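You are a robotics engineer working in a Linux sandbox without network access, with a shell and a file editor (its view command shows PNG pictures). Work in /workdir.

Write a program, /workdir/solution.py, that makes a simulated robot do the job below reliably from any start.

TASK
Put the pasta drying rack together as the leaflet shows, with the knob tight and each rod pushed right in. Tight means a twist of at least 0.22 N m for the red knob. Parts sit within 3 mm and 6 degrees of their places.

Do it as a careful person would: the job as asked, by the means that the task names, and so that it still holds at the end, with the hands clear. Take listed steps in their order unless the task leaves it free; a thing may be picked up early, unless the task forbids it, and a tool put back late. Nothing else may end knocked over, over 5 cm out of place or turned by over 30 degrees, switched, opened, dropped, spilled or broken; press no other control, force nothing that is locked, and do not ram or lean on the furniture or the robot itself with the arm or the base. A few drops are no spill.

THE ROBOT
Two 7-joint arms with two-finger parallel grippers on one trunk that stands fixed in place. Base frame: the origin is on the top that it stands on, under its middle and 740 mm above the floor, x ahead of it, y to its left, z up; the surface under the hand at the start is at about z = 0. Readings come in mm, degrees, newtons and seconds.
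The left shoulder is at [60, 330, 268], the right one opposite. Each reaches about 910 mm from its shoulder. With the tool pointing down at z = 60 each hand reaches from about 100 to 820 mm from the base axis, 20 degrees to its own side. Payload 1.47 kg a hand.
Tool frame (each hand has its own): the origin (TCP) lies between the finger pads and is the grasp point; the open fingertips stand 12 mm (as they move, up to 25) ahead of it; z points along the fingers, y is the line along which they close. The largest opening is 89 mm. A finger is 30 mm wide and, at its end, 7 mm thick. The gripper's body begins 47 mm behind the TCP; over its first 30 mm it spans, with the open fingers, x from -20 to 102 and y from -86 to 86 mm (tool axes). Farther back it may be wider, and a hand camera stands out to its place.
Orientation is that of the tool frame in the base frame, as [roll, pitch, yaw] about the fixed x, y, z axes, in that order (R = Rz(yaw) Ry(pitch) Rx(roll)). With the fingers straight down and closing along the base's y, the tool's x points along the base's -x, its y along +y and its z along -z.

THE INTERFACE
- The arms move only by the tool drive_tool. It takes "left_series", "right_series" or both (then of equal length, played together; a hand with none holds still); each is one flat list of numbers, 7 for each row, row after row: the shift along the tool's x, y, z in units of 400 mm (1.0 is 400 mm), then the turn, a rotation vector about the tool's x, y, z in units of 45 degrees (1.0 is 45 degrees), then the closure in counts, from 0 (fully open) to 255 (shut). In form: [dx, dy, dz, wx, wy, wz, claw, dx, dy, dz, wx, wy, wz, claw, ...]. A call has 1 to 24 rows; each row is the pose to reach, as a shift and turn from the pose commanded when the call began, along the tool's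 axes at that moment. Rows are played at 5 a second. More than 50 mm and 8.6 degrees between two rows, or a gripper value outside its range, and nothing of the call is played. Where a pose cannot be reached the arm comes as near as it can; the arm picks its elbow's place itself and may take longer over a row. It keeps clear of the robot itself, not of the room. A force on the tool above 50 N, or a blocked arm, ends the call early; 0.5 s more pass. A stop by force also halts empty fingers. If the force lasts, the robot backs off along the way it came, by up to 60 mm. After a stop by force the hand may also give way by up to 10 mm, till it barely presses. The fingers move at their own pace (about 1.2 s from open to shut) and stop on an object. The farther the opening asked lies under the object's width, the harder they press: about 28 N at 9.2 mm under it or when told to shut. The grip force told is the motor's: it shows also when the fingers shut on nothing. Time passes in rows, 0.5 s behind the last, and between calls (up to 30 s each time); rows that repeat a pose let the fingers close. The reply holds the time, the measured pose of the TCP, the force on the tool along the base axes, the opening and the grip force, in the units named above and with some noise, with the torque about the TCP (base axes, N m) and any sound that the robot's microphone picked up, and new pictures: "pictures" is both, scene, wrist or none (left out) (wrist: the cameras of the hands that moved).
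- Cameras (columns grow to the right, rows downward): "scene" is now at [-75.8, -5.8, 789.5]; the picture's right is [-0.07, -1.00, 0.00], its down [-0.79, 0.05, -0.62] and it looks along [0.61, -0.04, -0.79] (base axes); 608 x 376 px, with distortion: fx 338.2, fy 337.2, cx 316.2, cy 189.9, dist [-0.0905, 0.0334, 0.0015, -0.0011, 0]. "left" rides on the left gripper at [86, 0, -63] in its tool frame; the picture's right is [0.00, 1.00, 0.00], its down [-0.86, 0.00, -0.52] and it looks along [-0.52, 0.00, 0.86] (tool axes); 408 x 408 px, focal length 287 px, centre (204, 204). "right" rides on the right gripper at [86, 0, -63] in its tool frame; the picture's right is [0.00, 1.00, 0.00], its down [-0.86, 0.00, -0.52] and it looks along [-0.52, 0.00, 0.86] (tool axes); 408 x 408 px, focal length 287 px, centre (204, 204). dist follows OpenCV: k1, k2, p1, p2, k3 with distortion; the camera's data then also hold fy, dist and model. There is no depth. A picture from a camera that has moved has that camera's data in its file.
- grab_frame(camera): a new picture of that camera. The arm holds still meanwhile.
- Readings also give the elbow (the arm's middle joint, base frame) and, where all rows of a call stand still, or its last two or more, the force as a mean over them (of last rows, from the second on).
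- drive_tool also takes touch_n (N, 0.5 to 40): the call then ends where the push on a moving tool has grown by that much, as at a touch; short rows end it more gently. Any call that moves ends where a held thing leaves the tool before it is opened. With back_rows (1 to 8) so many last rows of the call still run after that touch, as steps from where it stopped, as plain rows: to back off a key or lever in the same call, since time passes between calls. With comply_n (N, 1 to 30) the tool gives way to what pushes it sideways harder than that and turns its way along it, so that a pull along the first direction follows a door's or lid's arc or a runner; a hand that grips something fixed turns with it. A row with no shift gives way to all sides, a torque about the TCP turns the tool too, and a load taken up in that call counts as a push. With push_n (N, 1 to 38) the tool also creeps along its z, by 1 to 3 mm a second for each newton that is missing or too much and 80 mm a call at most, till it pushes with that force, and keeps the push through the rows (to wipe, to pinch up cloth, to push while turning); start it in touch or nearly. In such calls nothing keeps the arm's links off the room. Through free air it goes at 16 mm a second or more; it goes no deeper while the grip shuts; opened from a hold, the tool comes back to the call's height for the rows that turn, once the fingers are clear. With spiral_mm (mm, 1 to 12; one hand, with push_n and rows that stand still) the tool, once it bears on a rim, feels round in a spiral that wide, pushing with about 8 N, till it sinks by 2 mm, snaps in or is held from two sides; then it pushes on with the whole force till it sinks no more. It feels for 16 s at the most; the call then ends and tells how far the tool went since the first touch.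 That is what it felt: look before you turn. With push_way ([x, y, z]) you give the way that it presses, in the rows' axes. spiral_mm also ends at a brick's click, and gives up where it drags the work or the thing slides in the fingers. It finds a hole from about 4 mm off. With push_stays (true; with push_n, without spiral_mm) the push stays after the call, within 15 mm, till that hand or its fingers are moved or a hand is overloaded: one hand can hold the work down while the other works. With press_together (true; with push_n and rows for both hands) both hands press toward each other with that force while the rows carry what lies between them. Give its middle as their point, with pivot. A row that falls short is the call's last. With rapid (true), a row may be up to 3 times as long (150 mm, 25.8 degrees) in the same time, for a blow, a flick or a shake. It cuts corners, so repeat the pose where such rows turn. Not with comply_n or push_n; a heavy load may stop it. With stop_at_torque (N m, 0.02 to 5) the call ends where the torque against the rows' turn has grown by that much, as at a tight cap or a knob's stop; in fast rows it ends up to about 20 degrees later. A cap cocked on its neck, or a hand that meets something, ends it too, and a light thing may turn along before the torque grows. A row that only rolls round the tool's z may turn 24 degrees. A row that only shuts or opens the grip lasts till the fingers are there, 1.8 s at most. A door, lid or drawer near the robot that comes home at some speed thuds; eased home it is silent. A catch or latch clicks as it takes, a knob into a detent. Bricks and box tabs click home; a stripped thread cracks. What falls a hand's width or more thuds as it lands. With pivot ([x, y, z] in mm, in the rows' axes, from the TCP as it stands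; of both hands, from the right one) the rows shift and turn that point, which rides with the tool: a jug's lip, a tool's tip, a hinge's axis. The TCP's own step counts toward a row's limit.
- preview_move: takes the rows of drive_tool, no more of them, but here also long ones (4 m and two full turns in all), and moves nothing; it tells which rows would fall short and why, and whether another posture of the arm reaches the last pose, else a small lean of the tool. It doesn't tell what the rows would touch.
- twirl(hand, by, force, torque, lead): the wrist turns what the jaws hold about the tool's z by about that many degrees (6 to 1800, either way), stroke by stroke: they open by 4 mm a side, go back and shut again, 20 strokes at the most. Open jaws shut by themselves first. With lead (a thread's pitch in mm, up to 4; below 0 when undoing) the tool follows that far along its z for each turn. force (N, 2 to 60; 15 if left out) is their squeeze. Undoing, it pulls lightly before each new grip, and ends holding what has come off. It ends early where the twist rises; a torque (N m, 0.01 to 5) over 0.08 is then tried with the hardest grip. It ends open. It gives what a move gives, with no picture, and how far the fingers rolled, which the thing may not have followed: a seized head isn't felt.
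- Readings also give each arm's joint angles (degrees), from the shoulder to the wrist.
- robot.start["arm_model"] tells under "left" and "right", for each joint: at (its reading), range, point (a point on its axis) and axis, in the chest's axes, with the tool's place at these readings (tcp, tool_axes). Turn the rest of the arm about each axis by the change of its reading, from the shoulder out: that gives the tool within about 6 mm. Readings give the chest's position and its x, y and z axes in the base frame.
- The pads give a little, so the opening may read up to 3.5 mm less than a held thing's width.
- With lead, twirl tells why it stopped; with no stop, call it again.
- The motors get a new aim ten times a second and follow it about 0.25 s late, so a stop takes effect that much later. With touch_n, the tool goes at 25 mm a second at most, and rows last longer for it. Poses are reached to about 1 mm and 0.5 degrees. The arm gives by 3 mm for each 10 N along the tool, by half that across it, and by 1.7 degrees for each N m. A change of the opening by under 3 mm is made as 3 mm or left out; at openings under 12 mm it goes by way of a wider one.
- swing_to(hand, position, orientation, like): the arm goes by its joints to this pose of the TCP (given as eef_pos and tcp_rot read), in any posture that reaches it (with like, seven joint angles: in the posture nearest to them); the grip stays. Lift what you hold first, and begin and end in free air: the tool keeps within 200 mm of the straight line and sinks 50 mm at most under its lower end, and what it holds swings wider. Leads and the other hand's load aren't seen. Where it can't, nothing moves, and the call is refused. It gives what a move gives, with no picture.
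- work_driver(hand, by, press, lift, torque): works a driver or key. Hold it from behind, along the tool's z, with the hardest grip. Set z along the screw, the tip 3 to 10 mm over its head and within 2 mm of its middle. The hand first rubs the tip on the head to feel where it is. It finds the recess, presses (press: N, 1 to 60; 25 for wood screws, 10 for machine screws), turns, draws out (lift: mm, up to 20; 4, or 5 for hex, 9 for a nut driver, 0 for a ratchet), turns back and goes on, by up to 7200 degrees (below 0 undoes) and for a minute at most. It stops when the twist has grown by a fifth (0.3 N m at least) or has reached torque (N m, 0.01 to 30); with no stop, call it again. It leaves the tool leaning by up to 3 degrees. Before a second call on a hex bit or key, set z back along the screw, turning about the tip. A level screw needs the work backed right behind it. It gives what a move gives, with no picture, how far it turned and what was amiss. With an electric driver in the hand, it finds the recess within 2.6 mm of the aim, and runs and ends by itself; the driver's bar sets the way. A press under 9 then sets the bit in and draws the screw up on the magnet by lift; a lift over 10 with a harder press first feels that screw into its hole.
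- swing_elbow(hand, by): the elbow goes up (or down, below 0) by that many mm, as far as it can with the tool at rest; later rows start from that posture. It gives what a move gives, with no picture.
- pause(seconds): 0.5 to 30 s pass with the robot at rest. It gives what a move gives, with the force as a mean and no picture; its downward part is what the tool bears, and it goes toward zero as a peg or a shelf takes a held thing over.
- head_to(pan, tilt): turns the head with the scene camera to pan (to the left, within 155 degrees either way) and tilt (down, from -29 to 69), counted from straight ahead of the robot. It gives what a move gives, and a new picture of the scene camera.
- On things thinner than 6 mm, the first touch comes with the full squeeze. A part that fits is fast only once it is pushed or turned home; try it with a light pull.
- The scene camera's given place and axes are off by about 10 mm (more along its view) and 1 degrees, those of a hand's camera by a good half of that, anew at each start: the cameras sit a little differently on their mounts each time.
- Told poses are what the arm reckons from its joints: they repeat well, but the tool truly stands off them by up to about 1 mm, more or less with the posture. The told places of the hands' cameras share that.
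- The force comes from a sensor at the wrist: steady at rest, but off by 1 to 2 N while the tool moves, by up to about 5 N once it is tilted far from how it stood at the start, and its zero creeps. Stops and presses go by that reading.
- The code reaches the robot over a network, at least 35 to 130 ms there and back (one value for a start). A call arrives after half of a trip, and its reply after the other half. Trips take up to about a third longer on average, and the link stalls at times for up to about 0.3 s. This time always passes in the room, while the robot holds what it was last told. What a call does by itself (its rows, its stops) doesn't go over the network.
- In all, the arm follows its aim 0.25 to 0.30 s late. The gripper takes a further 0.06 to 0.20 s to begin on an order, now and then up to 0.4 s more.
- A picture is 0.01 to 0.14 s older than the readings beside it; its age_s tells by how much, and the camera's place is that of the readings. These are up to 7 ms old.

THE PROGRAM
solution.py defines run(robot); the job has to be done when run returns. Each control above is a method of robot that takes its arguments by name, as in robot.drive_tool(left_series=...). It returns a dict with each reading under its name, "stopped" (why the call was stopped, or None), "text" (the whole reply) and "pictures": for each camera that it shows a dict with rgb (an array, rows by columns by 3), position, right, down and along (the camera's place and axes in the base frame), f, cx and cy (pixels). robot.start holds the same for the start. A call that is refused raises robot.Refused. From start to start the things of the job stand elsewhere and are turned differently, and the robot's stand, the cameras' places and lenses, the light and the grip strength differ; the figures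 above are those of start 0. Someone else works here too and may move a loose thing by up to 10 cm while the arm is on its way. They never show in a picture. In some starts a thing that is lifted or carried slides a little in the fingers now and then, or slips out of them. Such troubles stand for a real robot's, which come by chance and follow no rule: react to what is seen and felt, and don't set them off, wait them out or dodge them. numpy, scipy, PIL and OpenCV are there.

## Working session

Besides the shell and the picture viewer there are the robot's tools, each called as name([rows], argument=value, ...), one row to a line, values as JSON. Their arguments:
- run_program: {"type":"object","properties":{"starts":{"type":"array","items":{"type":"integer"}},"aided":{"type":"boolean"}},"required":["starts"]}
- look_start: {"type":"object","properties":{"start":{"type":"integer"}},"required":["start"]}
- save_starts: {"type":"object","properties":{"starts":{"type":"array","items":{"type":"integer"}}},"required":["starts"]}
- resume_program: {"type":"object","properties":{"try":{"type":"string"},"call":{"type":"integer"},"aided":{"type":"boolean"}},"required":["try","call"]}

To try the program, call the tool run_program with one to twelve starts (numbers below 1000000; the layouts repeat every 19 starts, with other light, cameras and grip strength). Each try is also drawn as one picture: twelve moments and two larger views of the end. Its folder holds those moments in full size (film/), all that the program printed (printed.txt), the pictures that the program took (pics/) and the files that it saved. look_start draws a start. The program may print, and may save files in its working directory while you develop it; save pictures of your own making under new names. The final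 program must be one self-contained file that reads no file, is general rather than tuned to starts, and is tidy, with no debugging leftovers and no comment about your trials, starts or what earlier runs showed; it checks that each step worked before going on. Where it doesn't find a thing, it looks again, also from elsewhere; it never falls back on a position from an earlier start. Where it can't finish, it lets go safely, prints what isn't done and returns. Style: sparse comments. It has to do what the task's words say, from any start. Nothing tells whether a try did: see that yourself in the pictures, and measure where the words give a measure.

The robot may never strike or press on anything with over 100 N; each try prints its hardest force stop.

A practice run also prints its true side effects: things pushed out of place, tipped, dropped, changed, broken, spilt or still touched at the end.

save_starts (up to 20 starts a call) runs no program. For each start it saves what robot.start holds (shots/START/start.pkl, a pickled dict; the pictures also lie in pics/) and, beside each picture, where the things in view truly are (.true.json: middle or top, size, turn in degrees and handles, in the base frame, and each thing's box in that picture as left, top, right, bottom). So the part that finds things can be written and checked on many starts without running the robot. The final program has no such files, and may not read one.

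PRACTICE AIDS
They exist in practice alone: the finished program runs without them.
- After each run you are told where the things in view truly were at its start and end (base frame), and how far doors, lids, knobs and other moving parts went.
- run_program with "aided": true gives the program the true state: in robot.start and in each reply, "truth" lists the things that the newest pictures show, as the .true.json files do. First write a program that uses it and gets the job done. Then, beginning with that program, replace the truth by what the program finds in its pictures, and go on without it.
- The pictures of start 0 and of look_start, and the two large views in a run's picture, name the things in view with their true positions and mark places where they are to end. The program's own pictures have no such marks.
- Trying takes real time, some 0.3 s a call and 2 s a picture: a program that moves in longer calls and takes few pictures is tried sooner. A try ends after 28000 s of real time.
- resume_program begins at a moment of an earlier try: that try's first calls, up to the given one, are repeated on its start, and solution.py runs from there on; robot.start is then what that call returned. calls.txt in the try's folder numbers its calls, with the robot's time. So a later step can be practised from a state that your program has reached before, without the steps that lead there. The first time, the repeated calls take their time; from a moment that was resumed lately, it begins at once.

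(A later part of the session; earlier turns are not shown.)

```bash
cd /workdir; cat src/i_handle.py; cat dev/carry.py; cat dev/slips.py
```

```text
# ---------------------------------------------------------------- taking and placing

HOVER = 65.0
IN_HAND, SLID, SWUNG = (1.5, 0.5, 1.5, 1.0, 2.5, 1.5), (5, 0.7, 5, 1.5, 9, 2), (10, 1, 10, 2.5, 10, 2.5)
RACK_DOUBT = (2.5, 2.5, 0.8, 0.3, 0.3, 2)
Way = namedtuple('Way', 'cost grasp track lying')


def trust_first(views):
    """Slacks that let the other views stand off the first, since each arm is a little off its told pose."""
    return [(0.25, 0.08)] + [(1.0, 0.15)] * (len(views) - 1)


class Handler(Survey):
    """Takes parts, carries them and feels them into their places."""

    @property
    def rack(self):
        """The mounted parts but for the rods, each after its base."""
        return [part for part in self.parts.values() if part.seat is not None and part not in self.rods]

    def reach_costs(self, arm, part, grasps, seats, away):
        """For each grasp, the least cost of holding the part at one of the seats and away from it."""
        tools = [seat @ g.T for g in grasps for seat in seats]
        room = arm.room(gripper_balls(grasps[0].width + 8, grasps[0].width), [part], [])
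        costs = np.full(len(grasps), np.inf)
        for cost, k, _ in arm.postures([[shift(*away) @ T, T] for T in tools], np.zeros(len(tools)), room, 1.0, 0)[::-1]:
            costs[k // len(seats)] = cost
        return costs

    def ways_to_take(self, arm, part, seats, away):
        """The ways of taking the part so that it can be brought to a seat, best first."""
        ways = []
        for kind in dict.fromkeys((g.opening, g.width) for g in part.grasps):
            picks = [(g, part.T @ flip) for g in part.grasps for flip in part.flips]
            picks = [(g, T) for g, T in picks if (g.opening, g.width) == kind and (T @ g.T)[2, 2] < -0.3]
            if not picks or (ways and self.dither < 3):
                continue
            routes = [[T @ g.T @ shift(z=-HOVER), T @ g.T, shift(z=40) @ T @ g.T] for g, T in picks]
            options = arm.postures(routes, [g.cost for g, _ in picks], arm.room(gripper_balls(*kind), [part], []), 1.0, 0.5)
            numbers = list(dict.fromkeys(k for _, k, _ in options))[:40]
            if numbers:
                later = dict(zip(numbers, self.reach_costs(arm, part, [picks[k][0] for k in numbers], seats, away)))
                ways += [Way(cost + later[k], picks[k][0], track, picks[k][1]) for cost, k, track in options if later.get(k, np.inf) < np.inf]
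        return sorted(ways, key=lambda way: way.cost)

    def take(self, choices, seats, away):
        """Picks up a part by the best of the choices (arm, part), a fallen part first. Returns the arm."""
        for arm in self.arms.values():
            if arm.load:
                return arm
        plans = [(arm, part, self.ways_to_take(arm, part, seats, away)) for arm, part in choices]
        plans = [plan for plan in plans if plan[2]]
        if not plans:
            raise Failed(f'the {choices[0][1].name} cannot be reached')
        arm, part, ways = min(plans, key=lambda p: (p[1].origin is None, p[2][0].cost + p[0].distance(p[1]) / 100))
        arm.open_to(ways[0].grasp.opening)
        way = arm.follow(ways, alone=True)
        grasp, part.T = way.grasp, way.lying
        if grasp.opening != ways[0].grasp.opening:
            arm.open_to(grasp.opening)
        score = locate([self.look(arm.hand)], part, (1.5, 1.5, 0.6, 1, 1, 2), self.bodies, tries=600)
        note(f'take {part.name}: {arm.hand} cost {way.cost:.1f} w{grasp.width} tilt {180 - lean(arm.T):.0f} seen {score:.2f}', gap(part.T, way.lying))  #DEV
        if score < self.enough:
            raise self.lose(part)
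        goal = part.T @ grasp.T
        arm.drive(goal @ shift(z=-45))
        blocked = arm.drive(goal, 5, touch_n=5) and apart(arm.T, goal)[0] > 2.5
        if blocked or not self.still_there(arm, part):
            note('touched on the way', blocked, gap(arm.T, goal))  #DEV
            arm.drive(goal @ shift(z=-HOVER))
            raise self.lose(part)
        if grasp.grazing:
            arm.slide(-5 * EZ, 1, touch_n=3)
            note(' grazed', bool(self.state['stopped']), gap(arm.T, goal), arm.force)  #DEV
            if arm.force[2] > 10:
                arm.slide(2.5 * EZ)
        arm.open_to(0)
        part.origin, part.T, part.hand, part.held_width = part.T, inv(arm.T) @ part.T, arm.hand, grasp.width
        arm.check_hold()
        arm.slide(40 * EZ, 10)
        if self.see_load(arm, [self.look(arm.hand)]) < self.enough - 0.05:
            arm.slide(-40 * EZ, 5, touch_n=4)
            arm.let_go()
            raise self.lose(part)
        if self.rack:
            self.carry_in(arm)
        return arm

    def carry_in(self, arm):
        """Carries the load to the rack's side before it is raised, which keeps it from the table's edge."""
        part, axes = arm.load, self.leaflet.T[:3, :3]
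        x, y, _ = (apply(part.at(self.tools), part.shape.middle) - self.rack[0].T[:3, 3]) @ axes
        arm.slide_clear([axes @ (-max(x, 0), np.sign(y) * (130 + part.shape.radius) - y, rise) for rise in (15, 40, 70)])
        note(' carried to', arm.T[:3, 3])  #DEV

    def still_there(self, arm, part):
        """Whether the part lies between the open fingers as planned."""
        planned = part.T
        score = locate([self.look(arm.hand)], part, (1.2, 1.2, 0.6, 1, 1, 1.5), self.bodies, tries=400)
        note(f' between the fingers {score:.2f}', gap(part.T, planned))  #DEV
        return score > self.enough - 0.05 and apart(part.T, planned)[0] < 5

    def see_load(self, arm, views):
        """Finds the held part in the fingers, where it may have slid. Returns the share of its edges found."""
        part, before, found = arm.load, arm.load.T, []
        for doubt, tries, toll in ((IN_HAND, 1000, 0), (SLID, 5000, 0.05)):
            part.T = before
            found.append((locate(views, part, doubt, self.bodies, trust_first(views), tries) - toll, part.T))
        score, part.T = max(*found, (self.enough - 0.14, before), key=lambda f: f[0])
        note(f' width {arm.width} in hand {found[0][0]:.2f} {found[1][0]:.2f}', gap(part.T, before))  #DEV
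        return score

    def check_load(self, arm, views):
        """Finds the held part in the fingers. If it has all but slipped out, or cannot be seen, it is put back."""
        part, before = arm.load, arm.load.T
        score = self.see_load(arm, views)
        if score > self.enough:
            return
        near, pads = part.T, shift(z=finger_tip(arm.width) - 9)
        found = [(max(score + 0.1, self.enough), near)]
        for angle in range(-90, 91, 30):
            for length in range(-75, 76, 30) if part.slender else [0]:
                part.T = pads @ turn(EY, angle) @ inv(pads) @ before @ shift(z=length)
                found.append((locate(views, part, SWUNG, self.bodies, trust_first(views), 1500), part.T))
        part.T = max(found, key=lambda f: f[0])[1]
        note(' wide', np.sort([f[0] for f in found[1:]])[::-1][:6], gap(part.T, before))  #DEV
        if score < self.enough - 0.12 or not np.allclose(part.T, near):
            raise self.put_back(arm)

    def bring(self, arm, seats, heights):
        """Carries the part to above the lowest seat that suits the arm. Returns that seat's number and the postures."""
        routes = [[shift(z=z) @ seat @ inv(arm.load.T) for z in heights] for seat in seats]
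        room = arm.room(gripper_balls(arm.width + 8, arm.width), other=[])
        options = arm.postures(routes, [apply(seat, arm.load.shape.middle)[2] / 5 for seat in seats], room, -1.0)
        return arm.follow(options, alone=True)[1:]

    def put_down(self, arm, places):
        part = arm.load
        place = places[self.bring(arm, places, (45, 3))[0]]
        self.see_load(arm, [self.look(arm.hand)])
        if not arm.drive(shift(z=12) @ place @ inv(part.T), 6, touch_n=5):
            arm.slide(-18 * EZ, 2, touch_n=3)
        note(' put down', gap(part.at(self.tools), place))  #DEV
        arm.let_go()

    def put_back(self, arm):
        """Lays the load down where it came from, aslant if need be, to be taken afresh. Gives the exception that says so."""
        part = arm.load
        if arm.other.claw == 255:
            arm.other.let_go()
        lying = [part.origin @ flip @ turn(EY, tilt) for tilt in (0, 20, -20, 40, -40) for flip in part.flips]
        bottoms = [apply(T, part.shape.skin)[:, 2].min() for T in lying]
        lying = [shift(z=bottoms[0] - bottom + lift) @ T for T, bottom in zip(lying, bottoms) for lift in (0, 15, 35)]
        self.put_down(arm, [T @ twin for T in lying for twin in part.twins])
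        return self.lose(part)

    def blurs(self, arm, poses, track, spot, axis, also=()):
        """For each pose of this arm: how unsure the offset of the other hand's load from the axis would be left.

        The pictures from that pose, from the poses in `also` and from the other hand count."""
        holder, across = arm.other, np.eye(3) - np.outer(axis, axis)
        groups = [holder.load], [b for b in self.rack if np.linalg.norm(apply(b.T, b.shape.middle) - spot) < b.shape.radius + 50]
        tools = {**self.tools, holder.hand: holder.chain.tcp(track[1])[0]}

        def sharpness(hand, T):
            sight = Sight(HAND_LENS, T @ HAND_CAMERA, hand, {**tools, hand: T}, *self.screens(hand, {**tools, hand: T}, False))
            return np.array([sum(sight.sharpness(b, self.bodies, spot) for b in group) for group in groups])

        known = sharpness(holder.hand, tools[holder.hand]) + sum(sharpness(arm.hand, T) for T in also) + 0.2 * np.eye(3)
        return [np.trace(across @ np.linalg.inv(known + sharpness(arm.hand, T)).sum(0)) for T in poses]

    def watch(self, arm, spot, track, axis=EZ, also=()):
        """Brings this arm's camera to where it best shows the other's load at the spot. Returns the blur left."""
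        slants = [(tilt, roll) for tilt in (12, 30, 50, 70) for roll in (0, 180)] + [(85, 0)]
        ways = [(distance, azimuth, *slant) for distance in (180, 250) for azimuth in range(0, 360, 20) for slant in slants]
        poses = [gaze(spot, *way) for way in ways]
        arm.open_to(OPEN)
        options = arm.postures([[T] for T in poses], np.zeros(len(ways)), arm.room(other=track), 10, 0.3)[:300]
        numbers = list({option[1] for option in options})
        blur = dict(zip(numbers, self.blurs(arm, [poses[k] for k in numbers], track, spot, axis, also)))
        k = arm.follow(sorted(options, key=lambda option: option[0] + 4 * np.log(blur[option[1]])))[1]
        note(f' watch {ways[k]} blur {np.sqrt(blur[k]):.2f}')  #DEV
        return np.sqrt(blur[k])

    def both(self, arm):
        return [self.look(arm.hand), self.look(arm.other.hand)]

    def measure(self, views, extra=None):
        """Fits the rack, and any extra bodies (body: doubt), to the views. Returns the supports.

        The fit starts once from the told cameras and once from where each view by itself shows the rack."""
        foot, results, slacks = self.rack[0], [], trust_first(views)
        doubts = {**{part: part.play for part in self.rack}, **(extra or {})}
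        rack = {part: doubt for part, doubt in doubts.items() if part.seat is not None}
        before = {b: b.T for b in doubts}  #DEV
        places, level = {part: part.place for part in rack}, {foot: upright(*foot.T[:3, 3], heading(foot.T[:3, 0]))}
        moves = [foot.T @ inv(hunt([view], foot, RACK_DOUBT, self.bodies, 1500, 1, self.rack[1:])[0]) for view in views]
        for cameras in ([view.camera for view in views], [move @ view.camera for move, view in zip(moves, views)]):
            for part, place in places.items():
                part.place = place
            shares, visible = np.array(list(fit(views, rack, self.bodies, slacks, (4, 3), level, starts=cameras).values())).T
            results.append((shares @ visible / max(visible.sum(), 1), cameras, {part: part.place for part in rack}))
        score, cameras, places = max(results, key=lambda result: result[0])
        for part, place in places.items():
            part.place = place
        found = fit(views, doubts, self.bodies, slacks, (4, 3, 2), level, starts=cameras)
        note(f'   {"/".join(f"{r[0]:.2f}" for r in results)}/{visible.sum():.0f}:', ' '.join(f'{b.name[:4]} {found[b].share:.2f}' for b in doubts), *[gap(b.T, before[b]) for b in (self.rack[-1], *(extra or ()))][:3])  #DEV
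        if score <= 0.42:
            raise Failed('the rack is not where it was')
        return found

    def line_up(self, arm, goal, earlier=()):
        """Brings the held part to the pose that `goal` gives for the rack as last seen, looking again after each move."""
        part, score = arm.load, 0
        for _ in range(5):
            views = [*self.both(arm), *earlier]
            if support(views, part, self.bodies).share < max(score - 0.15, 0.3) or not score:
                self.check_load(arm, views)
            score = self.measure(views, {part: IN_HAND})[part].share
            if apart(goal(), part.at(self.tools))[0] < 1.8:
                break
            arm.drive(goal() @ inv(part.T), 10)

    def feel_in(self, arm, mouth, point, depth, fit_within, push, dabs):
        """Dabs the held part round the pose where it begins to engage, along its z, till it sinks in by the depth."""
        goal, out, steady = mouth @ inv(arm.load.T), mouth[:3, 2], arm.other.T
        point = apply(arm.load.T, point)
        places = np.mgrid[-3:3.1:0.2, -3:3.1:0.2].reshape(2, -1).T @ mouth[:3, :2].T
        belief = 1 / (1 + (places ** 2).sum(1) / 1.5) ** 2
        near = np.exp(-((places[:, None] - places) ** 2).sum(2) / 0.4)
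        scale = fit_within / 0.6
        for _ in range(dabs):
            arm.settle(shift(*(scale * places[(near @ belief).argmax()] + 3 * out)) @ goal, out, point, fit_within / 2)
            aim = apply(arm.T, point) - apply(goal, point)
            if not arm.slide(-(3 + depth) * out, 1.4, touch_n=push):
                return True
            reached = (apply(arm.T, point) - apply(goal, point)) @ out
            note(f'  dab at {reached:.1f}', np.cross(out, np.cross(aim, out)), arm.force, gap(arm.other.T, steady)[:3])  #DEV
            if reached < -1.2 - depth / 4:
                return True
            belief *= 1 - 0.9 * np.exp(-(np.cross(places - aim / scale, out) ** 2).sum(1) ** 2 / 0.2)
            arm.slide(max(4 - reached, 4) * out)
            if apart(arm.other.T, steady)[0] > 1:
                arm.other.drive(steady)
        arm.slide(15 * out, 10)
        return False

    def team_up(self, arm, options, holds, costs, skip, sweeps=(0,)):
        """The arm goes to its best option that leaves the other a hold on the rack while its wrist rolls by the sweeps.

        Returns the option's number and postures, and the other arm's options."""
        aide, post, plans = arm.other, self.parts['post'], []
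        routes = [[post.T @ g.T @ shift(z=-HOVER), post.T @ g.T] for g in holds]
        tool = gripper_balls(holds[0].opening, holds[0].width)
        for cost, k, track in options:
            if len(plans) < 8 and sum(plan[1] == k for plan in plans) < 2:
                taken = [q + sweep * np.eye(7)[6] for q in track for sweep in sweeps]
                helps = aide.postures(routes, costs, aide.room(tool, skip, taken), 5, 0.3)
                if helps:
                    plans.append((cost + helps[0][0], k, track, helps))
        return arm.follow(sorted(plans, key=lambda plan: plan[0]), alone=True)[1:]

    def take_hold(self, arm, options, holds, earlier):
        """Grips the rack by one of the holds. The earlier view helps to find it."""
        post = self.parts['post']
        arm.open_to(holds[0].opening)
        hold = holds[arm.follow(options)[1]]
        note(' team', arm.other.T[:3, 2], 'aide', arm.T[:3, 2], f'{heading(arm.T[:3, 0]):.0f}')  #DEV
        self.measure([self.look(arm.hand), earlier])
        stopped = arm.drive(post.T @ hold.T, 5, touch_n=4)
        if not stopped:
            arm.settle(post.T @ hold.T, -arm.T[:3, 2], within=0.5)
            arm.open_to(0)
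        note(' hold', stopped, arm.width, arm.force)  #DEV
        if stopped or abs(arm.width - hold.width) > 4:
            arm.let_go()
            raise Failed('the rack could not be held')

    # -------- after a mishap

    def view_rack(self):
        free = [arm for arm in self.arms.values() if not arm.load]
        spot, views = apply(self.rack[0].T, (0, 0, 150 if len(self.rack) > 2 else 20)), []
        for arm, aside in zip(free * 2, (50, 50 if len(free) > 1 else 125)):
            views += self.look_at(arm, spot, 320, around(self.ahead - arm.chain.side * aside), (55, 40, 70))
        return views

    def find_rack(self):
        """Looks at the rack from two sides, and searches for it if it has moved. Returns the views."""
        foot, old, views = self.rack[0], self.rack[0].T, self.view_rack()
        try:
            self.measure(views)
        except Failed:
            foot.T = old
            self.find_again(foot)
            foot.T = min((foot.T @ spin for spin in spins(4)), key=lambda T: apart(T, old)[1])
            views = self.view_rack()
            self.measure(views)
        return views

    def find_part(self, part, views):
        """Looks for a lost part in or over the seat that it was meant for, and on the table."""
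        last, best = part.T, (0.45, None)
        if part.aim and np.linalg.norm((last - part.aim[0].T @ part.aim[1])[:3, 3]) < part.aim[2] + 70:
            base, seat, run = part.aim
            for z in np.arange(0, run + 4, 8):
                part.T = base.T @ seat @ shift(z=z)
                score = locate(views, part, (2, 2, 3, 3, 3, 3 if part in self.rods else 25), self.bodies, [(1, 0.15)] * len(views), 2000)
                best = max(best, (score, part.T), key=lambda b: b[0])
            note(f'{part.name} on the rack {best[0]:.2f}', *([] if best[1] is None else [gap(best[1], base.T @ seat)]))  #DEV
        if best[0] < 0.68:
            try:
                part.T = last
                return self.find_again(part)
            except Failed:
                if best[1] is None:
                    raise
        part.T = best[1]
        self.add(part)

    def recover(self):
        for arm in self.arms.values():
            if not arm.load and arm.claw == 255:
                arm.let_go()
        views = self.find_rack() if self.rack else []
        for part in self.parts.values():
            if part not in self.bodies:
                self.find_part(part, views)
"""laden swings: height, length, speed"""
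import re, glob, sys, numpy as np
np.set_printoptions(precision=0, suppress=True, linewidth=200)
R = []
for d in sorted(sum((glob.glob(f'/workdir/runs/{p}') for p in sys.argv[1:]), [])):
    t = open(d + '/log.txt').read(); notes = open(d + '/notes.txt').read()
    blocks = {int(b.split()[0]): b for b in re.split(r'\n(?=\d+ [a-z_]+ \{)', t)}
    for m in re.finditer(r'\[(\d+) v\d+\] take (.*?): (\w+) cost.*?\n.*?\n(?:.*grazed.*\n)?\[(\d+) v\d+\]  width', notes):
        h, n = m[3], int(m[4]); pos = lambda b: np.array(eval(re.search(h + r'_eef_pos: (\[.*\])', b)[1]))
        P = [pos(blocks[n - 1])]; dt = []; tl = float(re.search(r'\nt: ([\d.]+)', blocks[n - 1])[1])
        for k in range(n + 1, n + 30):
            b = blocks[k]
            if 'grab_frame' in b[:20]: break
            tt = float(re.search(r'\nt: ([\d.]+)', b)[1])
            if h + '_eef_pos' in b and np.linalg.norm(pos(b) - P[-1]) > 3: P.append(pos(b)); dt.append(tt - tl)
            tl = tt
        P = np.array(P); R.append((m[2][:3], d[-2:], P, dt))
for kind in dict.fromkeys(r[0] for r in R):
    S = [r for r in R if r[0] == kind]
    L = [np.linalg.norm(np.diff(r[2], axis=0), axis=1).sum() for r in S]
    print(kind, len(S), 'zmax', np.percentile([r[2][:, 2].max() for r in S], (10, 50, 90, 100)), 'length', np.percentile(L, (10, 50, 90, 100)), 'xmax', np.percentile([r[2][1:, 0].max() for r in S if len(r[2]) > 1], (10, 50, 90, 100)), 'moves', np.percentile([len(r[3]) for r in S], (50, 90)), 'time', np.percentile([sum(r[3]) for r in S], (10, 50, 90)))
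if 1:
    for r in [r for r in R if r[0] == 'rod'][:16]: print(r[1], *r[2], np.array(r[3]) * 10)
"""where and how parts slipped out"""
import re, glob, sys, numpy as np
np.set_printoptions(precision=0, suppress=True)
for d in sorted(sum((glob.glob(f'/workdir/runs/{p}') for p in sys.argv[1:]), [])):
    try: t = open(d + '/log.txt').read(); notes = open(d + '/notes.txt').read()
    except OSError: continue
    if 'DROPPING' in notes: continue
    blocks = re.split(r'\n(?=\d+ [a-z_]+ \{)', t)
    for i, b in enumerate(blocks):
        m = re.search(r'\((left|right) hand\): the held thing left', b)
        if not m: continue
        h = m.group(1); n = int(b.split()[0])
        def pos(b):
            m = re.search(h + r'_eef_pos: (\[.*\])', b); return np.array(eval(m.group(1))) if m else None
        prev = [x for x in blocks[:i] if pos(x) is not None]
        what = re.search(rf'\[{n} v\d+\] MISHAP Failed\(.the (.*?) is not', notes); what = what.group(1) if what else '?'
        f = [l for l in notes[notes.find(f'[{n} v'):].split('\n') if f'find {what} at' in l][:9]; f = next((l for l in f if not l.endswith(' 0.00')), None)
        goal = re.search(r"'position': (\[.*?\])", b)
        print(d[-11:], n, f'{what:12}', b.split()[1][:5], 'from', pos(prev[-1]), 'at', pos(b), 'goal', np.array(eval(goal.group(1))) if goal else '', 'found', re.search(r'\d\.\d\d (\[.*?\])', f[f.index('] ', 20):]).group(1) if f else None)
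```

```bash
cd /workdir; cat src/j_build.py src/z_run.py
```

```text
# ---------------------------------------------------------------- the leaflet's steps

# Heights over the seat: where the part is clear of the rack, where its hole or tenon engages, where it is let go
# and up to where it counts as on. The play is how far it may sit off its seat.
Fit = namedtuple('Fit', 'part base seat clear entry drop proud play')
LOOSE, CLAMPED = (0.35, 0.35, 0.3, 0.2, 0.2, 2.5), (0.15, 0.15, 0.15, 0.05, 0.05, 0.5)
STACK = [
    Fit('arched foot', 'notched foot', turn(EZ, 90), 12, 12, 0, 2.5, (0.5, 0.5, 0.2, 0.1, 0.1, 1)),
    Fit('post', 'arched foot', shift(z=1), 23, 23, 0, 2.5, (0.4, 0.4, 0.3, 0.4, 0.4, 1.5)),
    Fit('pale hub', 'post', shift(z=160), 107.5, 91.3, 12, 2.5, LOOSE),
    Fit('collar', 'post', shift(z=198), 69.5, 53.3, 2, 2.5, LOOSE),
    Fit('dark hub', 'post', shift(z=214), 53.5, 37.3, 0, 2.5, LOOSE),
    Fit('washer', 'post', shift(z=252), 15.5, 15.5, 3.5, 2.5, LOOSE),
    Fit('knob', 'post', shift(z=254.5), 13, 13, 5, 9.5, (0.3, 0.3, 4, 0.5, 0.5, 3))]
# Where the rods belong, opposite ones in turn.
BORES = [(hub, turn(EZ, first + 90 * k) @ shift(HUB_R - BORE_DEPTH + ROD_HALF, 0, BORE_Z) @ turn(EY, 90))
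         for hub, first in FIRST_BORE.items() for k in (0, 2, 1, 3)]
# A rod has play in its bore: it droops, and may stand askew or proud.
PIVOT = shift(z=-65)
DROOP = PIVOT @ turn(EY, 2.1) @ inv(PIVOT)
NEAR_BORE, IN_BORE = (1.5, 1.5, 3, 2.5, 1, 0.01), (0.4, 0.3, 3, 1.0, 0.5, 0.01)
PROUD, ASKEW = 1.7, 0.7
# The knob is spun down till it takes the first twist; a last turn goes on to the second, or till the fingers slip.
TWIST, FIRM = 0.3, 0.45


def off_seat(rod):
    """How far a rod's middle stands from its seat: down, sideways and out."""
    return (inv(rod.seat) @ rod.place)[:3, 3]


class Builder(Handler):
    """Puts the rack together."""

    def __init__(self, robot):
        super().__init__(robot)
        self.done, self.filled = set(), {}

    def either_arm(self, part):
        return [(arm, part) for arm in self.arms.values()]

    def choose_site(self):
        """Where on the table the crossed feet have most room, near the middle of both arms' reach."""
        foot = self.parts['notched foot']
        things = [b for b in self.bodies if b is not foot and b not in self.trays]
        points = np.concatenate([apply(b.T, b.shape.skin) for b in things])
        tree = cKDTree(points[points[:, 2] < 60, :2])
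        rim = np.array([(x, y, 0) for x in np.linspace(-110, 110, 9) for y in (-22, 0, 22)])
        rim = np.r_[rim, apply(turn(EZ, 90), rim)]
        centres = apply(self.leaflet.T, [(x, y, 0) for x in range(160, 280, 6) for y in range(-240, 240, 3)]) * [1, 1, 0]
        best = []
        for yaw in range(0, 90, 3):
            points = centres[:, None] + apply(turn(EZ, yaw), rim)
            free = tree.query(points[..., :2], distance_upper_bound=60)[0] - 15
            for tray in self.trays:
                free = np.minimum(free, (np.abs(apply(inv(tray.T), points)[..., :2]) - TRAY_HALF).max(-1))
            cost = 8 * np.exp(-free.min(1) / 6) + np.linalg.norm(centres - (475, 30, 0), axis=1) / 60
            best.append((cost.min(), upright(*centres[cost.argmin()], yaw)))
        note('site', min(best, key=lambda b: b[0])[1][:2, 3], heading(min(best, key=lambda b: b[0])[1][:3, 0]), min(b[0] for b in best))  #DEV
        return min(best, key=lambda b: b[0])[1]

    def set_foot(self):
        foot, site = self.parts['notched foot'], self.choose_site()
        places = [site @ spin for spin in spins(4)]
        arm = self.take(self.either_arm(foot), places, 45 * EZ)
        self.put_down(arm, places)
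        foot.T = upright(*foot.T[:2, 3], 0, heading(foot.T[:3, 0]))
        score = locate([self.look(arm.hand)], foot, (2, 2, 0.5, 0.05, 0.05, 2), self.bodies, tries=600)
        note(f' foot {score:.2f}', foot.T[:3, 3])  #DEV
        if score < 0.5:
            raise self.lose(foot)
        foot.seat, foot.play = np.eye(4), (1.5, 1.5, 0.3, 0.05, 0.05, 1)

    def sits(self, step):
        part = self.parts[step.part]
        off = inv(self.parts[step.base].T @ step.seat) @ part.T
        return not part.hand and np.hypot(*off[:2, 3]) < 2.5 and abs(off[2, 3]) < step.proud and lean(off) < 4

    def lower_on(self, step):
        """Sets a part on its base from above."""
        part, base = self.parts[step.part], self.parts[step.base]
        seats = [step.seat @ twin for twin in part.twins]
        arm = self.take(self.either_arm(part), [shift(z=step.drop) @ base.T @ s for s in seats], (step.clear + 40 - step.drop) * EZ)
        k, track = self.bring(arm, [base.T @ s for s in seats], (step.clear + 40, step.clear + 6, step.drop))

        def lifted(height):
            return shift(z=height) @ base.T @ seats[k] @ turn(EZ, twist)

        def height():
            return (part.at(self.tools) - lifted(0))[2, 3]

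        def sinks():
            for _ in range(3):
                arm.slide((step.drop - 1.5 - height()) * EZ, 2.5, touch_n=4)
                note(' down', bool(self.state['stopped']), gap(part.at(self.tools), lifted(0)), arm.force)  #DEV
                if height() < step.drop + 5.5:
                    return True
            if height() < step.entry - 20:
                return True
            arm.slide((step.clear + 6 - height()) * EZ, 5)
            return False

        mouth, aide, earlier = apply(base.T @ step.seat, (0, 0, step.entry + 5)), arm.other, []
        blur = self.watch(aide, mouth, track)
        for attempt, twist in enumerate((0, 0, 2, -2)):
            if attempt or blur > 0.35:
                earlier = [self.look(aide.hand)]
                self.watch(aide, mouth, track, also=[aide.T])
            self.line_up(arm, lambda: lifted(step.clear + 6), earlier)
            if self.feel_in(arm, lifted(step.entry), (0, 0, 0), min(6, step.entry - step.drop - 4.5), 0.6, 3, 6) and sinks():
                break
        else:
            raise Failed(f'the {part.name} does not go on')
        arm.let_go()
        if step.part != 'knob':
            part.T = lifted(0)
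        if self.measure(self.both(arm), {part: (1, 1, 3, 2, 2, 3)})[part].share < 0.36:
            raise self.lose(part)

    def fit_part(self, number):
        step = STACK[number]
        part, base = self.parts[step.part], self.parts[step.base]
        part.aim = base, step.seat, step.clear
        if not self.sits(step):
            self.lower_on(step)
        note(' off', gap(inv(base.T @ step.seat) @ part.T, np.eye(4)))  #DEV
        if not self.sits(step):
            raise self.lose(part)
        part.mount(base, min((step.seat @ twin for twin in part.twins), key=lambda s: apart(base.T @ s, part.T)[1]))
        part.play = step.play

    def tighten(self):
        """One hand holds the pale hub while the other screws the knob down."""
        knob, post = self.parts['knob'], self.parts['post']
        arm = min(self.arms.values(), key=lambda a: a.distance(knob) + 100 * (a.hand == 'left'))

        def tools():
            return [post.T @ shift(z=knob.place[2, 3]) @ pinch((0, 0, 20), yaw, 0, 9, 34, 46).T for yaw in range(0, 360, 20)]

        arm.open_to(56)
        options = arm.postures([[T @ shift(z=-HOVER), T] for T in tools()], np.zeros(18), arm.room(skip=self.rack, other=[]), 5, 0.3)
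        options.sort(key=lambda option: option[0] + abs(option[2][0][6]) / 40)
        k, _, helps = self.team_up(arm, options, SIDE_HOLDS, [g.cost for g in SIDE_HOLDS], [self.parts['pale hub']], range(0, 360, 30))
        self.take_hold(arm.other, helps, SIDE_HOLDS, self.look(arm.hand))
        self.measure(self.both(arm))
        if arm.drive(tools()[k], 5, touch_n=4):
            arm.let_go()
            raise Failed('the knob could not be gripped')
        arm.settle(tools()[k], EZ)
        arm.open_to(46)
        for _ in range(8):
            stopped = self.call('twirl', hand=arm.hand, by=900, force=15, torque=TWIST, lead=1.0)['stopped'] or ''
            note(' twirl', stopped, self.state.get('fingers rolled'), f'{(arm.T - tools()[k])[2, 3]:.1f}', arm.width, arm.force)  #DEV
            if 'rose to the torque' in stopped:
                arm.open_to(0)
                arm.drive(arm.T @ turn(EZ, 66), turn_step=3, stop_at_torque=FIRM)
                note(' firm', self.state['stopped'], arm.read('ft_torque'), arm.read('finger_force'))  #DEV
                break
        arm.let_go()
        views, knob.place = self.both(arm), knob.seat
        locate(views, knob, knob.play, self.bodies)
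        self.measure(views)
        note(' knob', gap(knob.place, knob.seat))  #DEV
        arm.other.let_go(-HOVER * arm.other.T[:3, 2])
        if 'rose to the torque' not in stopped or (knob.place - knob.seat)[2, 3] > 3:
            raise Failed('the knob does not get tight')
        knob.play = LOOSE

    def fix_stack(self):
        """Measures how the hubs ended up turned. The tight knob now keeps all that is on the post in place."""
        views = self.find_rack()
        for name in FIRST_BORE:
            locate(views, self.parts[name], (0.3, 0.3, 0.3, 0.2, 0.2, 4), self.bodies, [(0.5, 0.1)] * len(views), 300)
            note(f' {name}', gap(self.parts[name].place, self.parts[name].seat))  #DEV
        self.measure(views)
        for part in self.rack[2:]:
            part.seat = part.place
        for part in self.rack[3:]:
            part.play = CLAMPED

    def rod_choices(self):
        """The arm that is nearer to the rods leaves the other those it can reach. Either may take one that has fallen."""
        loose = [rod for rod in self.rods if rod.seat is None]
        far = max(self.arms.values(), key=lambda a: a.distance(loose[0]))
        loose.sort(key=far.distance)
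        fallen = [choice for rod in loose if rod.origin is not None for choice in self.either_arm(rod)]
        return list(dict.fromkeys([(far, loose[0]), (far.other, loose[-1]), *fallen]))

    def insert(self, hub, bore):
        """One hand holds the rack by its top while the other slides a rod into the bore."""
        post, seats, out = self.parts['post'], [bore @ spin for spin in spins(12)], (hub.T @ bore)[:3, 2]
        arm = self.take(self.rod_choices(), [hub.T @ s for s in seats], 55 * out)
        rod, aide, mouth = arm.load, arm.other, apply(hub.T @ bore, (0, 0, -50))
        rod.aim = hub, bore @ DROOP, BORE_DEPTH - 6
        tools = [hub.T @ s @ inv(rod.T) for s in seats]
        routes = [[shift(*55 * out) @ T, shift(*28 * out) @ T, T, T @ shift(z=-50)] for T in tools]
        options = arm.postures(routes, [1.5 * (1 + T[2, 2]) for T in tools], arm.room(gripper_balls(24, 10), other=[]), 5, 0.3)
        if not options:
            raise self.put_back(arm)
        costs = [g.cost for g in TOP_HOLDS] + 2 * np.log(self.blurs(aide, [post.T @ g.T for g in TOP_HOLDS], options[0][2], mouth, out))
        k, track, helps = self.team_up(arm, options, TOP_HOLDS, costs, [*self.rack, *self.filled.values(), rod])
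        self.watch(aide, mouth, track, out, [post.T @ TOP_HOLDS[helps[0][1]].T])
        views = self.both(arm)
        self.check_load(arm, views)
        self.measure(views, {rod: IN_HAND})
        self.take_hold(aide, helps, TOP_HOLDS, views[1])

        def drawn(length):
            return hub.T @ seats[k] @ shift(z=length)

        def proud():
            return (inv(drawn(0)) @ rod.at(self.tools))[2, 3]

        def sinks():
            for push in (4, 8, 12):
                stopped = arm.slide(-(max(proud(), 0) + 9) * out, 1.4, touch_n=push)
                felt = proud()  #DEV
                self.measure(self.both(arm), {rod: IN_HAND})
                note(f' in {bool(stopped)} felt {felt:.1f}', apply(inv(drawn(0)) @ rod.at(self.tools), (0, 0, -ROD_HALF)) + ROD_HALF * EZ, arm.force)  #DEV
                if stopped and proud() < 2:
                    return True
            if proud() < BORE_DEPTH / 3:
                return True
            arm.slide((BORE_DEPTH + 10 - proud()) * out, 5)
            return False

        for _ in range(3):
            self.line_up(arm, lambda: drawn(BORE_DEPTH + 7), views[1:])
            if self.feel_in(arm, drawn(BORE_DEPTH), (0, 0, -ROD_HALF), 12, 1.3, 6, 3) and sinks():
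                break
        else:
            raise Failed('a rod does not go in')
        place = bore @ DROOP @ shift(z=max(proud(), 0))
        arm.drive(hub.T @ bore @ DROOP @ inv(hub.T @ bore) @ arm.T, 1.5, touch_n=3)
        note(' drooped', bool(self.state['stopped']), arm.force)  #DEV
        arm.let_go()
        rod.T = hub.T @ place
        score = locate(self.both(arm), rod, (2, 2, 1.5, 1, 1, 1.5), self.bodies, [(1, 0.15)] * 2, 600)
        note(f' rod {score:.2f}')  #DEV
        aide.let_go()
        if score < 0.4:
            raise self.lose(rod)
        return rod

    def fit_rod(self, number):
        hub, bore = self.parts[BORES[number][0]], BORES[number][1]
        tips = {rod: apply(inv(hub.T @ bore) @ rod.T, (0, 0, -ROD_HALF)) + ROD_HALF * EZ for rod in self.rods if not rod.hand}
        rod = next((r for r, tip in tips.items() if np.hypot(*tip[:2]) < 4 and abs(tip[2]) < BORE_DEPTH - 4), None) or self.insert(hub, bore)
        rod.mount(hub, bore @ DROOP, PIVOT)
        note(' sits', gap(inv(bore) @ rod.place, np.eye(4)))  #DEV
        self.filled[number] = rod

    def pressing(self, rod):
        """The way out along a rod, the slant of the push, and tool poses with the edge of the shut fingers at its end.

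        Pushed straight, a drooping rod wedges; so the push also carries its end towards the bore's axis."""
        bore, end = rod.base.T @ rod.seat @ inv(DROOP), apply(rod.T, ROD_HALF * EZ)
        out = unit(bore[:3, 2] * [1, 1, 0])
        slant = out + np.cross(out, np.cross(end - bore[:3, 3], out)) / 12
        poses = [shift(*end) @ turn(out, roll) @ grip(15 * out, heading(out) + side, 0, 14, 0, 0).T
                 for side in (0, 180) for roll in (0, 25, -25)]
        return out, slant, poses

    def press_home(self, pair):
        """Both hands push two opposite rods to the bottom of their bores at once."""
        arms, ends, outs, ways = list(self.arms.values()), {}, {}, {}

        def options(arm, rod, other):
            out, slant, poses = self.pressing(rod)
            routes = [[shift(*(20 * out + 45 * EZ)) @ T, shift(*8 * slant) @ T, shift(*-10 * slant) @ T] for T in poses]
            return arm.postures(routes, [0, 1, 1] * 2, arm.room(gripper_balls(0), [rod], other), 5, 0.3)

        def cost(rods):
            return sum(min((option[0] for option in options(arm, rod, [])), default=99) for arm, rod in zip(arms, rods))

        for arm, rod, other in zip(arms, min(pair, pair[::-1], key=cost), ([], None)):
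            outs[arm], slant, poses = self.pressing(rod)
            ways[arm] = -(18 + off_seat(rod)[2]) * slant
            arm.open_to(0)
            ends[arm] = shift(*8 * slant) @ poses[arm.follow(options(arm, rod, other), alone=other is not None)[1]]
        if any(arm.drive(ends[arm], 5, touch_n=4) for arm in arms):
            raise Failed('the way to the end of a rod is blocked')
        stopped = self.slide_both(ways, 1.4, touch_n=6)
        span = sum(apply(arm.T, (0, 0, finger_tip(0) - 14)) @ outs[arm] for arm in arms)
        note(f' pressed {bool(stopped)} span {span:.1f}', [a.force for a in arms])  #DEV
        pressed(self, pair, outs)  #DEV
        self.slide_both({arm: 20 * out for arm, out in outs.items()}, 4)
        self.slide_both({arm: 45 * EZ for arm in arms}, 15)
        for arm in arms:
            arm.open_to(OPEN)
        if not stopped or span > 2 * (HUB_R - BORE_DEPTH + 2 * ROD_HALF + 15) + 5:
            raise Failed('two rods do not go right in')

    def straighten(self, rod, views):
        """Closes two fingers round the rod's end, just short of a grip, which swings it into the middle of its play."""
        def tools():
            return [rod.base.T @ rod.seat @ g.T for g in FORKS]

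        routes, fork = [[T @ shift(z=-45), T] for T in tools()], FORKS[0]
        plans = [(arm, arm.postures(routes, [g.cost for g in FORKS], arm.room(gripper_balls(fork.opening), [rod], []), 5, 0.3))
                 for arm in self.arms.values()]
        arm, options = min(plans, key=lambda plan: plan[1][0][0] if plan[1] else np.inf)
        arm.open_to(fork.opening)
        k = arm.follow(options, alone=True)[1]
        self.measure([self.look(arm.hand), *views], dict.fromkeys(self.rods, IN_BORE))
        note(f' straighten {rod.name} {arm.hand} {k}', off_seat(rod))  #DEV
        if not arm.drive(tools()[k], 5, touch_n=3):
            arm.settle(tools()[k], -arm.T[:3, 2])
            arm.open_to(fork.width)
        note('  fork', self.state['stopped'], arm.width, arm.force)  #DEV
        arm.let_go()

    def see_rods(self):
        """Measures the rack and its rods. One that is gone from its bore has to be put in again. Returns the views from above."""
        views, spot = self.find_rack(), apply(self.rack[0].T, (0, 0, 200))
        for arm in self.arms.values():
            views += self.look_at(arm, spot, 290, around(self.ahead - arm.chain.side * 80), (12, 22, 32))
        self.measure(views)
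        for number, rod in self.filled.items():
            if locate(views, rod, NEAR_BORE, self.bodies, [(0.5, 0.1)] * len(views), 1000) < 0.4:
                rod.place, rod.base, rod.seat = rod.T, None, None
                self.done.remove((self.fit_rod, number))
                del self.filled[number]
                raise self.lose(rod)
        self.measure(views, dict.fromkeys(self.rods, IN_BORE))
        note(' final proud', np.array([off_seat(rod)[2] for rod in self.filled.values()]), 'askew', np.array([off_seat(rod)[1] for rod in self.filled.values()]))  #DEV
        true_rods(self, views)  #DEV
        return views[-2:]

    def inspect(self):
        """Pushes in the rods that stand proud and straightens those that stand askew. A second round mends what is left."""
        views = self.see_rods()
        for leeway in (ASKEW, 2 * ASKEW):
            for k in range(0, len(BORES), 2):
                pair = self.filled[k], self.filled[k + 1]
                if max(off_seat(rod)[2] for rod in pair) > PROUD:
                    self.press_home(pair)
                    views = self.see_rods()
            askew = [rod for rod in self.rods if abs(off_seat(rod)[1]) > leeway]
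            for rod in askew:
                with suppress(Failed):
                    self.straighten(rod, views)
            if askew:
                views = self.see_rods()
        if max(off_seat(rod)[2] for rod in self.rods) > PROUD + 1:
            raise Failed('a rod is not right in')

    def pending(self):
        """The steps that are not done, in the leaflet's order: name, and method with arguments."""
        steps = [('finding the parts', (self.survey,)), ('placing the notched foot', (self.set_foot,))]
        steps += [(f'fitting the {step.part}', (self.fit_part, k)) for k, step in enumerate(STACK)]
        steps += [('tightening the knob', (self.tighten,)), ('finding the bores', (self.fix_stack,))]
        steps += [(f'putting in rod {k + 1}', (self.fit_rod, k)) for k in range(len(BORES))]
        steps.append(('making sure that all rods are right in', (self.inspect,)))
        return [step for step in steps if step[1] not in self.done]

    def build(self):
        """Does the steps in turn. After a mishap it looks round and tries again, a little differently."""
        mishaps, troubled = Counter(), False
        while self.pending():
            name, step = self.pending()[0]
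            self.dither = 1.5 * mishaps[name]
            begin(self, name)  #DEV
            try:
                if (self.survey,) in self.done and (troubled or not set(self.parts.values()) <= set(self.bodies)):
                    self.recover()
                troubled = False
                step[0](*step[1:])
                self.done.add(step)
            except (Failed, self.robot.Refused):
                mishap_note(self)  #DEV
                mishaps[name] += 1
                troubled = True
                if mishaps[name] > 6:
                    raise

    def clear_away(self):
        """Sets down what is still held and takes both hands away from the rack."""
        troubles, self.dither = (Failed, self.robot.Refused), 0.0
        for arm in self.arms.values():
            with suppress(*troubles):
                if not arm.load and arm.claw == 255:
                    arm.let_go()
        for arm in self.arms.values():
            with suppress(*troubles):
                if arm.load:
                    self.put_back(arm)
            with suppress(*troubles):
                if arm.load:
                    arm.slide(-arm.T[2, 3] * EZ, 5, touch_n=3)
                    arm.let_go()
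            with suppress(*troubles):
                arm.park()
def run(robot):
    job = Builder(robot)
    job = dev_job(job)  #DEV
    try:
        job.build()
        print('The rack is together, with the knob tight and all eight rods pushed in.')
    except (Failed, robot.Refused) as reason:
        print(f'Stopped, because {reason}. Not done: {", ".join(name for name, _ in job.pending())}.')
    finally:
        job.clear_away()
```

```bash
cd /workdir; cat dev/dry.py; cat src/d_chain.py; cat dev/build.py
```

```text
"""kinematic dry run with stubbed vision: dry.py layouts..."""
from lib import *
import lib, inspect as _i, traceback
VERB = os.environ.get("V"); lib._pk = pickle
class Dry:
    class Refused(Exception): pass
    def __init__(s, job): s.job = job; s.n = 0; s.swing = 0
    def setq(s, arm, q):
        T = arm.chain.tcp(q)[0]; st = s.job.state
        st[f'{arm.hand}_joint angles'] = list(q); st[f'{arm.hand}_eef_pos'] = T[:3, 3]; st[f'{arm.hand}_tcp_rot'] = Rotation.from_matrix(T[:3, :3]).as_euler('xyz', degrees=True)
    def swing_to(s, hand, position, orientation, like):
        s.n += 1; arm = s.job.arms[hand]; s.swing += np.abs(arm.q - like).max(); s.setq(arm, np.array(like)); return {'stopped': None}
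    def drive_tool(s, touch_n=None, **k):
        s.n += 1; fr = {f.function: f.frame.f_locals for f in _i.stack(0)}; stopped = None
        for hand, arm in s.job.arms.items():
            if f'{hand}_series' not in k: continue
            rows = np.reshape(k[f'{hand}_series'], (-1, 7)); T0, q = arm.T, arm.q
            assert len(rows) <= 24
            d = np.diff(np.r_[np.zeros((1, 7)), rows], axis=0); assert np.linalg.norm(d[:, :3], axis=1).max() * 400 <= 50 and np.linalg.norm(d[:, 3:6], axis=1).max() * 45 <= 8.6
            if touch_n and 'slide_both' in fr: rows = rows[:int(len(rows) * 0.55)]; stopped = 'touch'
            elif touch_n == 4 and 'insert' in fr and 'sinks' in fr: rows = rows[:int(len(rows) * 0.55)]; stopped = 'touch'
            elif touch_n == 3 and 'put_down' in fr: rows = rows[:int(len(rows) * 0.67)]; stopped = 'touch'
            for r in rows:
                q, ok = arm.chain.solve(T0 @ nudge(np.eye(4), np.r_[r[:3] * 400, r[3:6] * 45]), q); q = q[0]
                if not ok[0]: print('   short in', list(fr)[3:8]); break
            s.setq(arm, q); w = OPEN * (1 - rows[-1, 6] / 255)
            if rows[-1, 6] == 255:
                w = fr['take']['grasp'].width if 'take' in fr and 'goal' in fr['take'] else fr['take_hold']['hold'].width if 'hold' in fr.get('take_hold', {}) else 0 if 'press_home' in fr else arm.width
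            s.job.state[f'{hand}_width'] = w
        return {'stopped': stopped}
    def twirl(s, **k): return {'stopped': 'rose to the torque'}
lib.locate = lambda *a, **k: 0.8
lib.fit = lambda views, doubts, *a, **k: {b: Support(0.8, 50) for b in doubts}
lib.support = lambda *a: Support(0.8, 50)
import types
Cell.look = lambda self, hand: types.SimpleNamespace(camera=np.eye(4))
lib.hunt = lambda views, body, *a, **k: [body.T]
KEEP = ('take', ' watch', 'site', ' carried') if not os.environ.get('ALL') else ('',)
lib.note = lambda *a: print('  ', *a) if VERB and a[0].startswith(KEEP) else None
def begin(job, name):
    if VERB: print('==', name, job.robot.n, f'{time.process_time():.0f}')
    job.now = name
    if not job.dither:
        lib._calls[0] = job.robot.n; os.makedirs(f'/tmp/dry/start{job.layout}', exist_ok=True); os.chdir(f'/tmp/dry/start{job.layout}'); lib.checkpoint(job, f'{len(job.done):02d}')
def mishap_note(job):
    e = sys.exc_info()[1]; print('   MISHAP', job.now, repr(e), ' < '.join(f.name for f in traceback.extract_tb(e.__traceback__)[::-1]), flush=True)
lib.begin, lib.mishap_note = begin, mishap_note
lib.pressed = lib.true_rods = lambda *a: None
Builder.find_again = lambda self, part: self.add(part)
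def dry(i, step=1):
    job = job_from(f'/workdir/dev/cache/start{i}/cp_01.pkl' if step == 1 else f'/tmp/dry/start{i}/cp_{step:02d}.pkl'); job.robot = Dry(job); job.layout = i
    for a in job.arms.values(): job.robot.setq(a, a.q)
    return job
if __name__ == '__main__':
  for arg in sys.argv[1:]:
    job = dry(*map(int, arg.split(':'))); i = job.layout; t0 = time.process_time()
    try: job.build()
    except Failed as e: print('   FAILED', e)
    job.clear_away()
    print(i, 'left', len(job.pending()), 'calls', job.robot.n, 'swing', int(job.robot.swing), f'cpu {time.process_time() - t0:.0f} rss {__import__("resource").getrusage(0).ru_maxrss >> 10}', 'site', job.rack[0].T[:2, 3], f'{heading(job.rack[0].T[:3, 0]):.0f}', flush=True)
# ---------------------------------------------------------------- arm kinematics

def capsules(rows, spacing):
    """Balls (link, x, y, z, radius) strung along capsules."""
    balls = []
    for link, a, b, r in rows:
        n = int(np.ceil(np.linalg.norm(np.subtract(b, a)) / spacing)) + 1
        balls += [(link, *p, r) for p in np.linspace(a, b, n)]
    return np.array(balls)


# The right arm's links with all joints at zero, from the shoulder; the left arm mirrors them.
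LINK_BALLS = capsules([
    (1, (0, 72, 0), (0, 72, 100), 52), (1, (0, 40, 120), (0, 0, 135), 52), (1, (0, 0, 165), (0, 0, 200), 52),
    (2, (15, 0, 230), (52, 0, 293), 52), (3, (52, -70, 293), (-10, -70, 350), 48),
    (3, (-20, -35, 375), (-25, 0, 400), 48), (3, (-25, 0, 435), (-25, 0, 510), 46),
    (4, (-25, -30, 550), (-25, -50, 635), 38), (5, (-25, 0, 635), (-101, 0, 635), 44),
    (5, (-101, 0, 665), (-101, 0, 725), 42)], 35)


class Chain:
    """One arm's kinematics, for many postures at a time."""

    def __init__(self, start, hand):
        model = start['arm_model'][hand]
        undo, axes, points = np.eye(4), [], []
        for axis, point, at in zip(model['axis'], model['point'], model['at']):
            axes.append(undo[:3, :3] @ unit(axis))
            points.append(apply(undo, point))
            undo = shift(*points[-1]) @ turn(axes[-1], -at) @ shift(*-points[-1]) @ undo
        self.axes, self.points = np.array(axes), np.array(points) - points[0]
        self.tool = shift(*-points[0]) @ undo @ pose(np.array(model['tool_axes']).T, model['tcp'])
        self.shoulder = np.array(start['chest position']) + points[0]
        self.low, self.high = np.array(model['range']).T
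        self.side = 1 if hand == 'left' else -1
        self.balls = LINK_BALLS * [1, 1, -self.side, 1, 1]
        self.cross = np.array([np.cross(np.eye(3), a) for a in self.axes])

    def links(self, q):
        a = np.radians(np.atleast_2d(q))[:, :, None, None]
        steps = np.tile(np.eye(4), (len(a), 7, 1, 1))
        R = np.eye(3) + np.sin(a) * self.cross + (1 - np.cos(a)) * (self.cross @ self.cross)
        steps[:, :, :3, :3] = R
        steps[:, :, :3, 3] = self.points - np.einsum('nkij,kj->nki', R, self.points)
        steps[:, 0, :3, 3] += self.shoulder
        for k in range(1, 7):
            steps[:, k] = steps[:, k - 1] @ steps[:, k]
        return steps

    def tcp(self, q):
        return self.links(q)[:, 6] @ self.tool

    def solve(self, goals, seeds, rounds=30, rolling=False):
        """Postures near the seeds that reach the goals, and which of them do; rolling lets joints pass their stops."""
        q = np.array(np.atleast_2d(seeds), float)
        goals = np.broadcast_to(goals, (len(q), 4, 4))
        for _ in range(rounds):
            L = self.links(q)
            T = L[:, 6] @ self.tool
            spin = Rotation.from_matrix(goals[:, :3, :3] @ T[:, :3, :3].transpose(0, 2, 1)).as_rotvec()
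            miss = np.c_[(goals[:, :3, 3] - T[:, :3, 3]) / 300, spin]
            size = np.linalg.norm(miss, axis=1)
            if size.max() < 2e-4:
                break
            axes = np.einsum('nkij,kj->nki', L[:, :, :3, :3], self.axes)
            points = np.einsum('nkij,kj->nki', L[:, :, :3, :3], self.points) + L[:, :, :3, 3]
            J = np.concatenate([np.cross(axes, T[:, None, :3, 3] - points) / 300, axes], 2)
            H = J.transpose(0, 2, 1) @ J + (1e-4 + 0.05 * size ** 2)[:, None, None] * np.eye(6)
            step = (J @ np.linalg.solve(H, miss[:, :, None]))[:, :, 0]
            q += np.degrees(step)
            if rolling:
                q[:, ::2] = wrap(q[:, ::2])
            else:
                q = np.clip(q, self.low, self.high)
        return q, size < 1e-3

    def slack(self, q):
        return np.minimum(q - self.low, self.high - q).min(1)

    def strain(self, q):
        """Grows near the joints' stops, with a straight elbow, a straight or back-bent wrist, and a twisted arm."""
        straight = (np.maximum(55 - q[:, 3], 0) / 20) ** 2 + (np.maximum(25 - np.abs(q[:, 5]), 0) / 15) ** 2 + (q[:, 5] < 0)
        twisted = (q[:, 2] / 110) ** 2 + (q[:, 4] / 130) ** 2 + (np.maximum(np.abs(q[:, 1]) - 55, 0) / 25) ** 2
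        return 8 / self.slack(q) + straight + twisted


"""build.py main.py [checkpoint.pkl] -> solution.py ; build.py final"""
import sys, glob, base64, zlib, pickle
src = '\n\n'.join(open(f).read().rstrip('\n') + '\n' for f in sorted(glob.glob('/workdir/src/[a-z]_*.py')))
if sys.argv[1] == 'final':
    out = ''.join(l for l in src.splitlines(True) if not l.rstrip().endswith('#DEV'))
else:
    out = src + open('/workdir/dev/rec.py').read()
    if len(sys.argv) > 2:
        raw = open(sys.argv[2], 'rb').read(); print('resume at call', pickle.loads(raw)['calls'])
        out += f"CP = _pk.loads(_zl.decompress(_b64.b64decode({base64.b64encode(zlib.compress(raw))!r})))\n"
    else: out += 'CP = None\n'
    import os
    out += f"DROP = {os.environ.get('DROP', 0)}\nLAST = {os.environ.get('LAST', 99)}\n" + (open(sys.argv[1]).read() if sys.argv[1] != 'dev' else '')
compile(out, 'solution.py', 'exec')
open('/workdir/solution.py', 'w').write(out)
```

```bash
cd /workdir/dev; OMP_NUM_THREADS=1 python3 slips.py '04*' '05*' 2>&1 | cut -c1-170
```

```text
043_start58 139 pale hub     drive from [ 539. -393.   63.] at [ 538. -393.  102.] goal  found [ 543.29 -391.14   10.9 ]
043_start59 125 pale hub     drive from [ 554. -384.  104.] at [ 554. -384.  102.] goal  found [ 556.76 -386.97   10.1 ]
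043_start59 183 collar       swing from [ 656. -388.  197.] at [510.   2. 320.] goal [474.  34. 337.] found [673.05 173.44   0.18]
043_start59 649 rod 7        swing from [313.  42. 242.] at [354. 157. 280.] goal [349. 303. 330.] found [370.98 108.92  11.11]
043_start63 234 knob         swing from [ 666. -257.   86.] at [ 658. -213.  114.] goal [476.  33. 344.] found None
047_start69 130 pale hub     drive from [ 601. -450.  100.] at [ 543. -324.  116.] goal  found [ 561.13 -369.68    9.78]
047_start69 219 dark hub     drive from [ 553. -276.  102.] at [ 459. -134.  117.] goal  found [ 460.27 -131.32    8.94]
048_start77 256 knob         drive from [ 660. -194.   86.] at [ 660. -194.   86.] goal  found [ 661.44 -193.22    9.43]
048_start78 632 rod 8        drive from [391. 294.  44.] at [390. 294.  79.] goal  found [388.07 318.3   26.28]
048_start79 184 dark hub     drive from [ 554. -274.  102.] at [ 553. -274.  101.] goal  found [ 553.49 -275.75    8.48]
048_start85 124 pale hub     drive from [ 558. -402.   62.] at [ 559. -401.  102.] goal  found [ 558.75 -398.44   10.43]
49_start108 194 dark hub     drive from [ 726. -228.  100.] at [ 616. -137.  116.] goal  found [ 657.07 -171.27    9.39]
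049_start87 253 dark hub     swing from [480. -36. 277.] at [496.  20. 313.] goal [473. 135. 360.] found [492.28  -6.46   9.81]
049_start87 605 rod 6        drive from [440. 402.  44.] at [439. 402.  84.] goal  found [446.64 429.58  28.87]
56_start101 476 rod 4        drive from [518. 335.  47.] at [518. 335.  87.] goal  found [518.84 326.91  27.65]
56_start102 160 collar       drive from [ 669. -420.   76.] at [ 492. -124.  115.] goal  found [ 510.71 -144.83    8.46]
56_start102 657 rod 8        swing from [604. 391. 282.] at [642. 259. 280.] goal [630.  55. 241.] found [596.08 295.05  27.54]
56_start103 58 arched foot  swing from [ 386. -368.   93.] at [ 429. -341.  143.] goal [ 430. -341.  143.] found [ 400.76 -306.18    9.39]
58_start112 156 collar       drive from [ 662. -147.   77.] at [ 486. -140.   92.] goal  found [ 485.33 -142.29    8.31]
58_start112 271 knob         drive from [ 655. -274.   85.] at [ 551. -193.   96.] goal  found [ 555.47 -116.16   -0.25]
58_start114 123 pale hub     drive from [ 553. -456.   98.] at [ 526. -348.  112.] goal  found [ 536.56 -384.4     9.99]
58_start114 180 collar       drive from [ 639. -405.   37.] at [ 639. -405.   77.] goal  found [ 632.93 -408.69    9.06]
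58_start117 457 rod 4        swing from [474. 248. 101.] at [677. 282. 186.] goal [708. 293. 215.] found [574.27 338.83  38.41]
```

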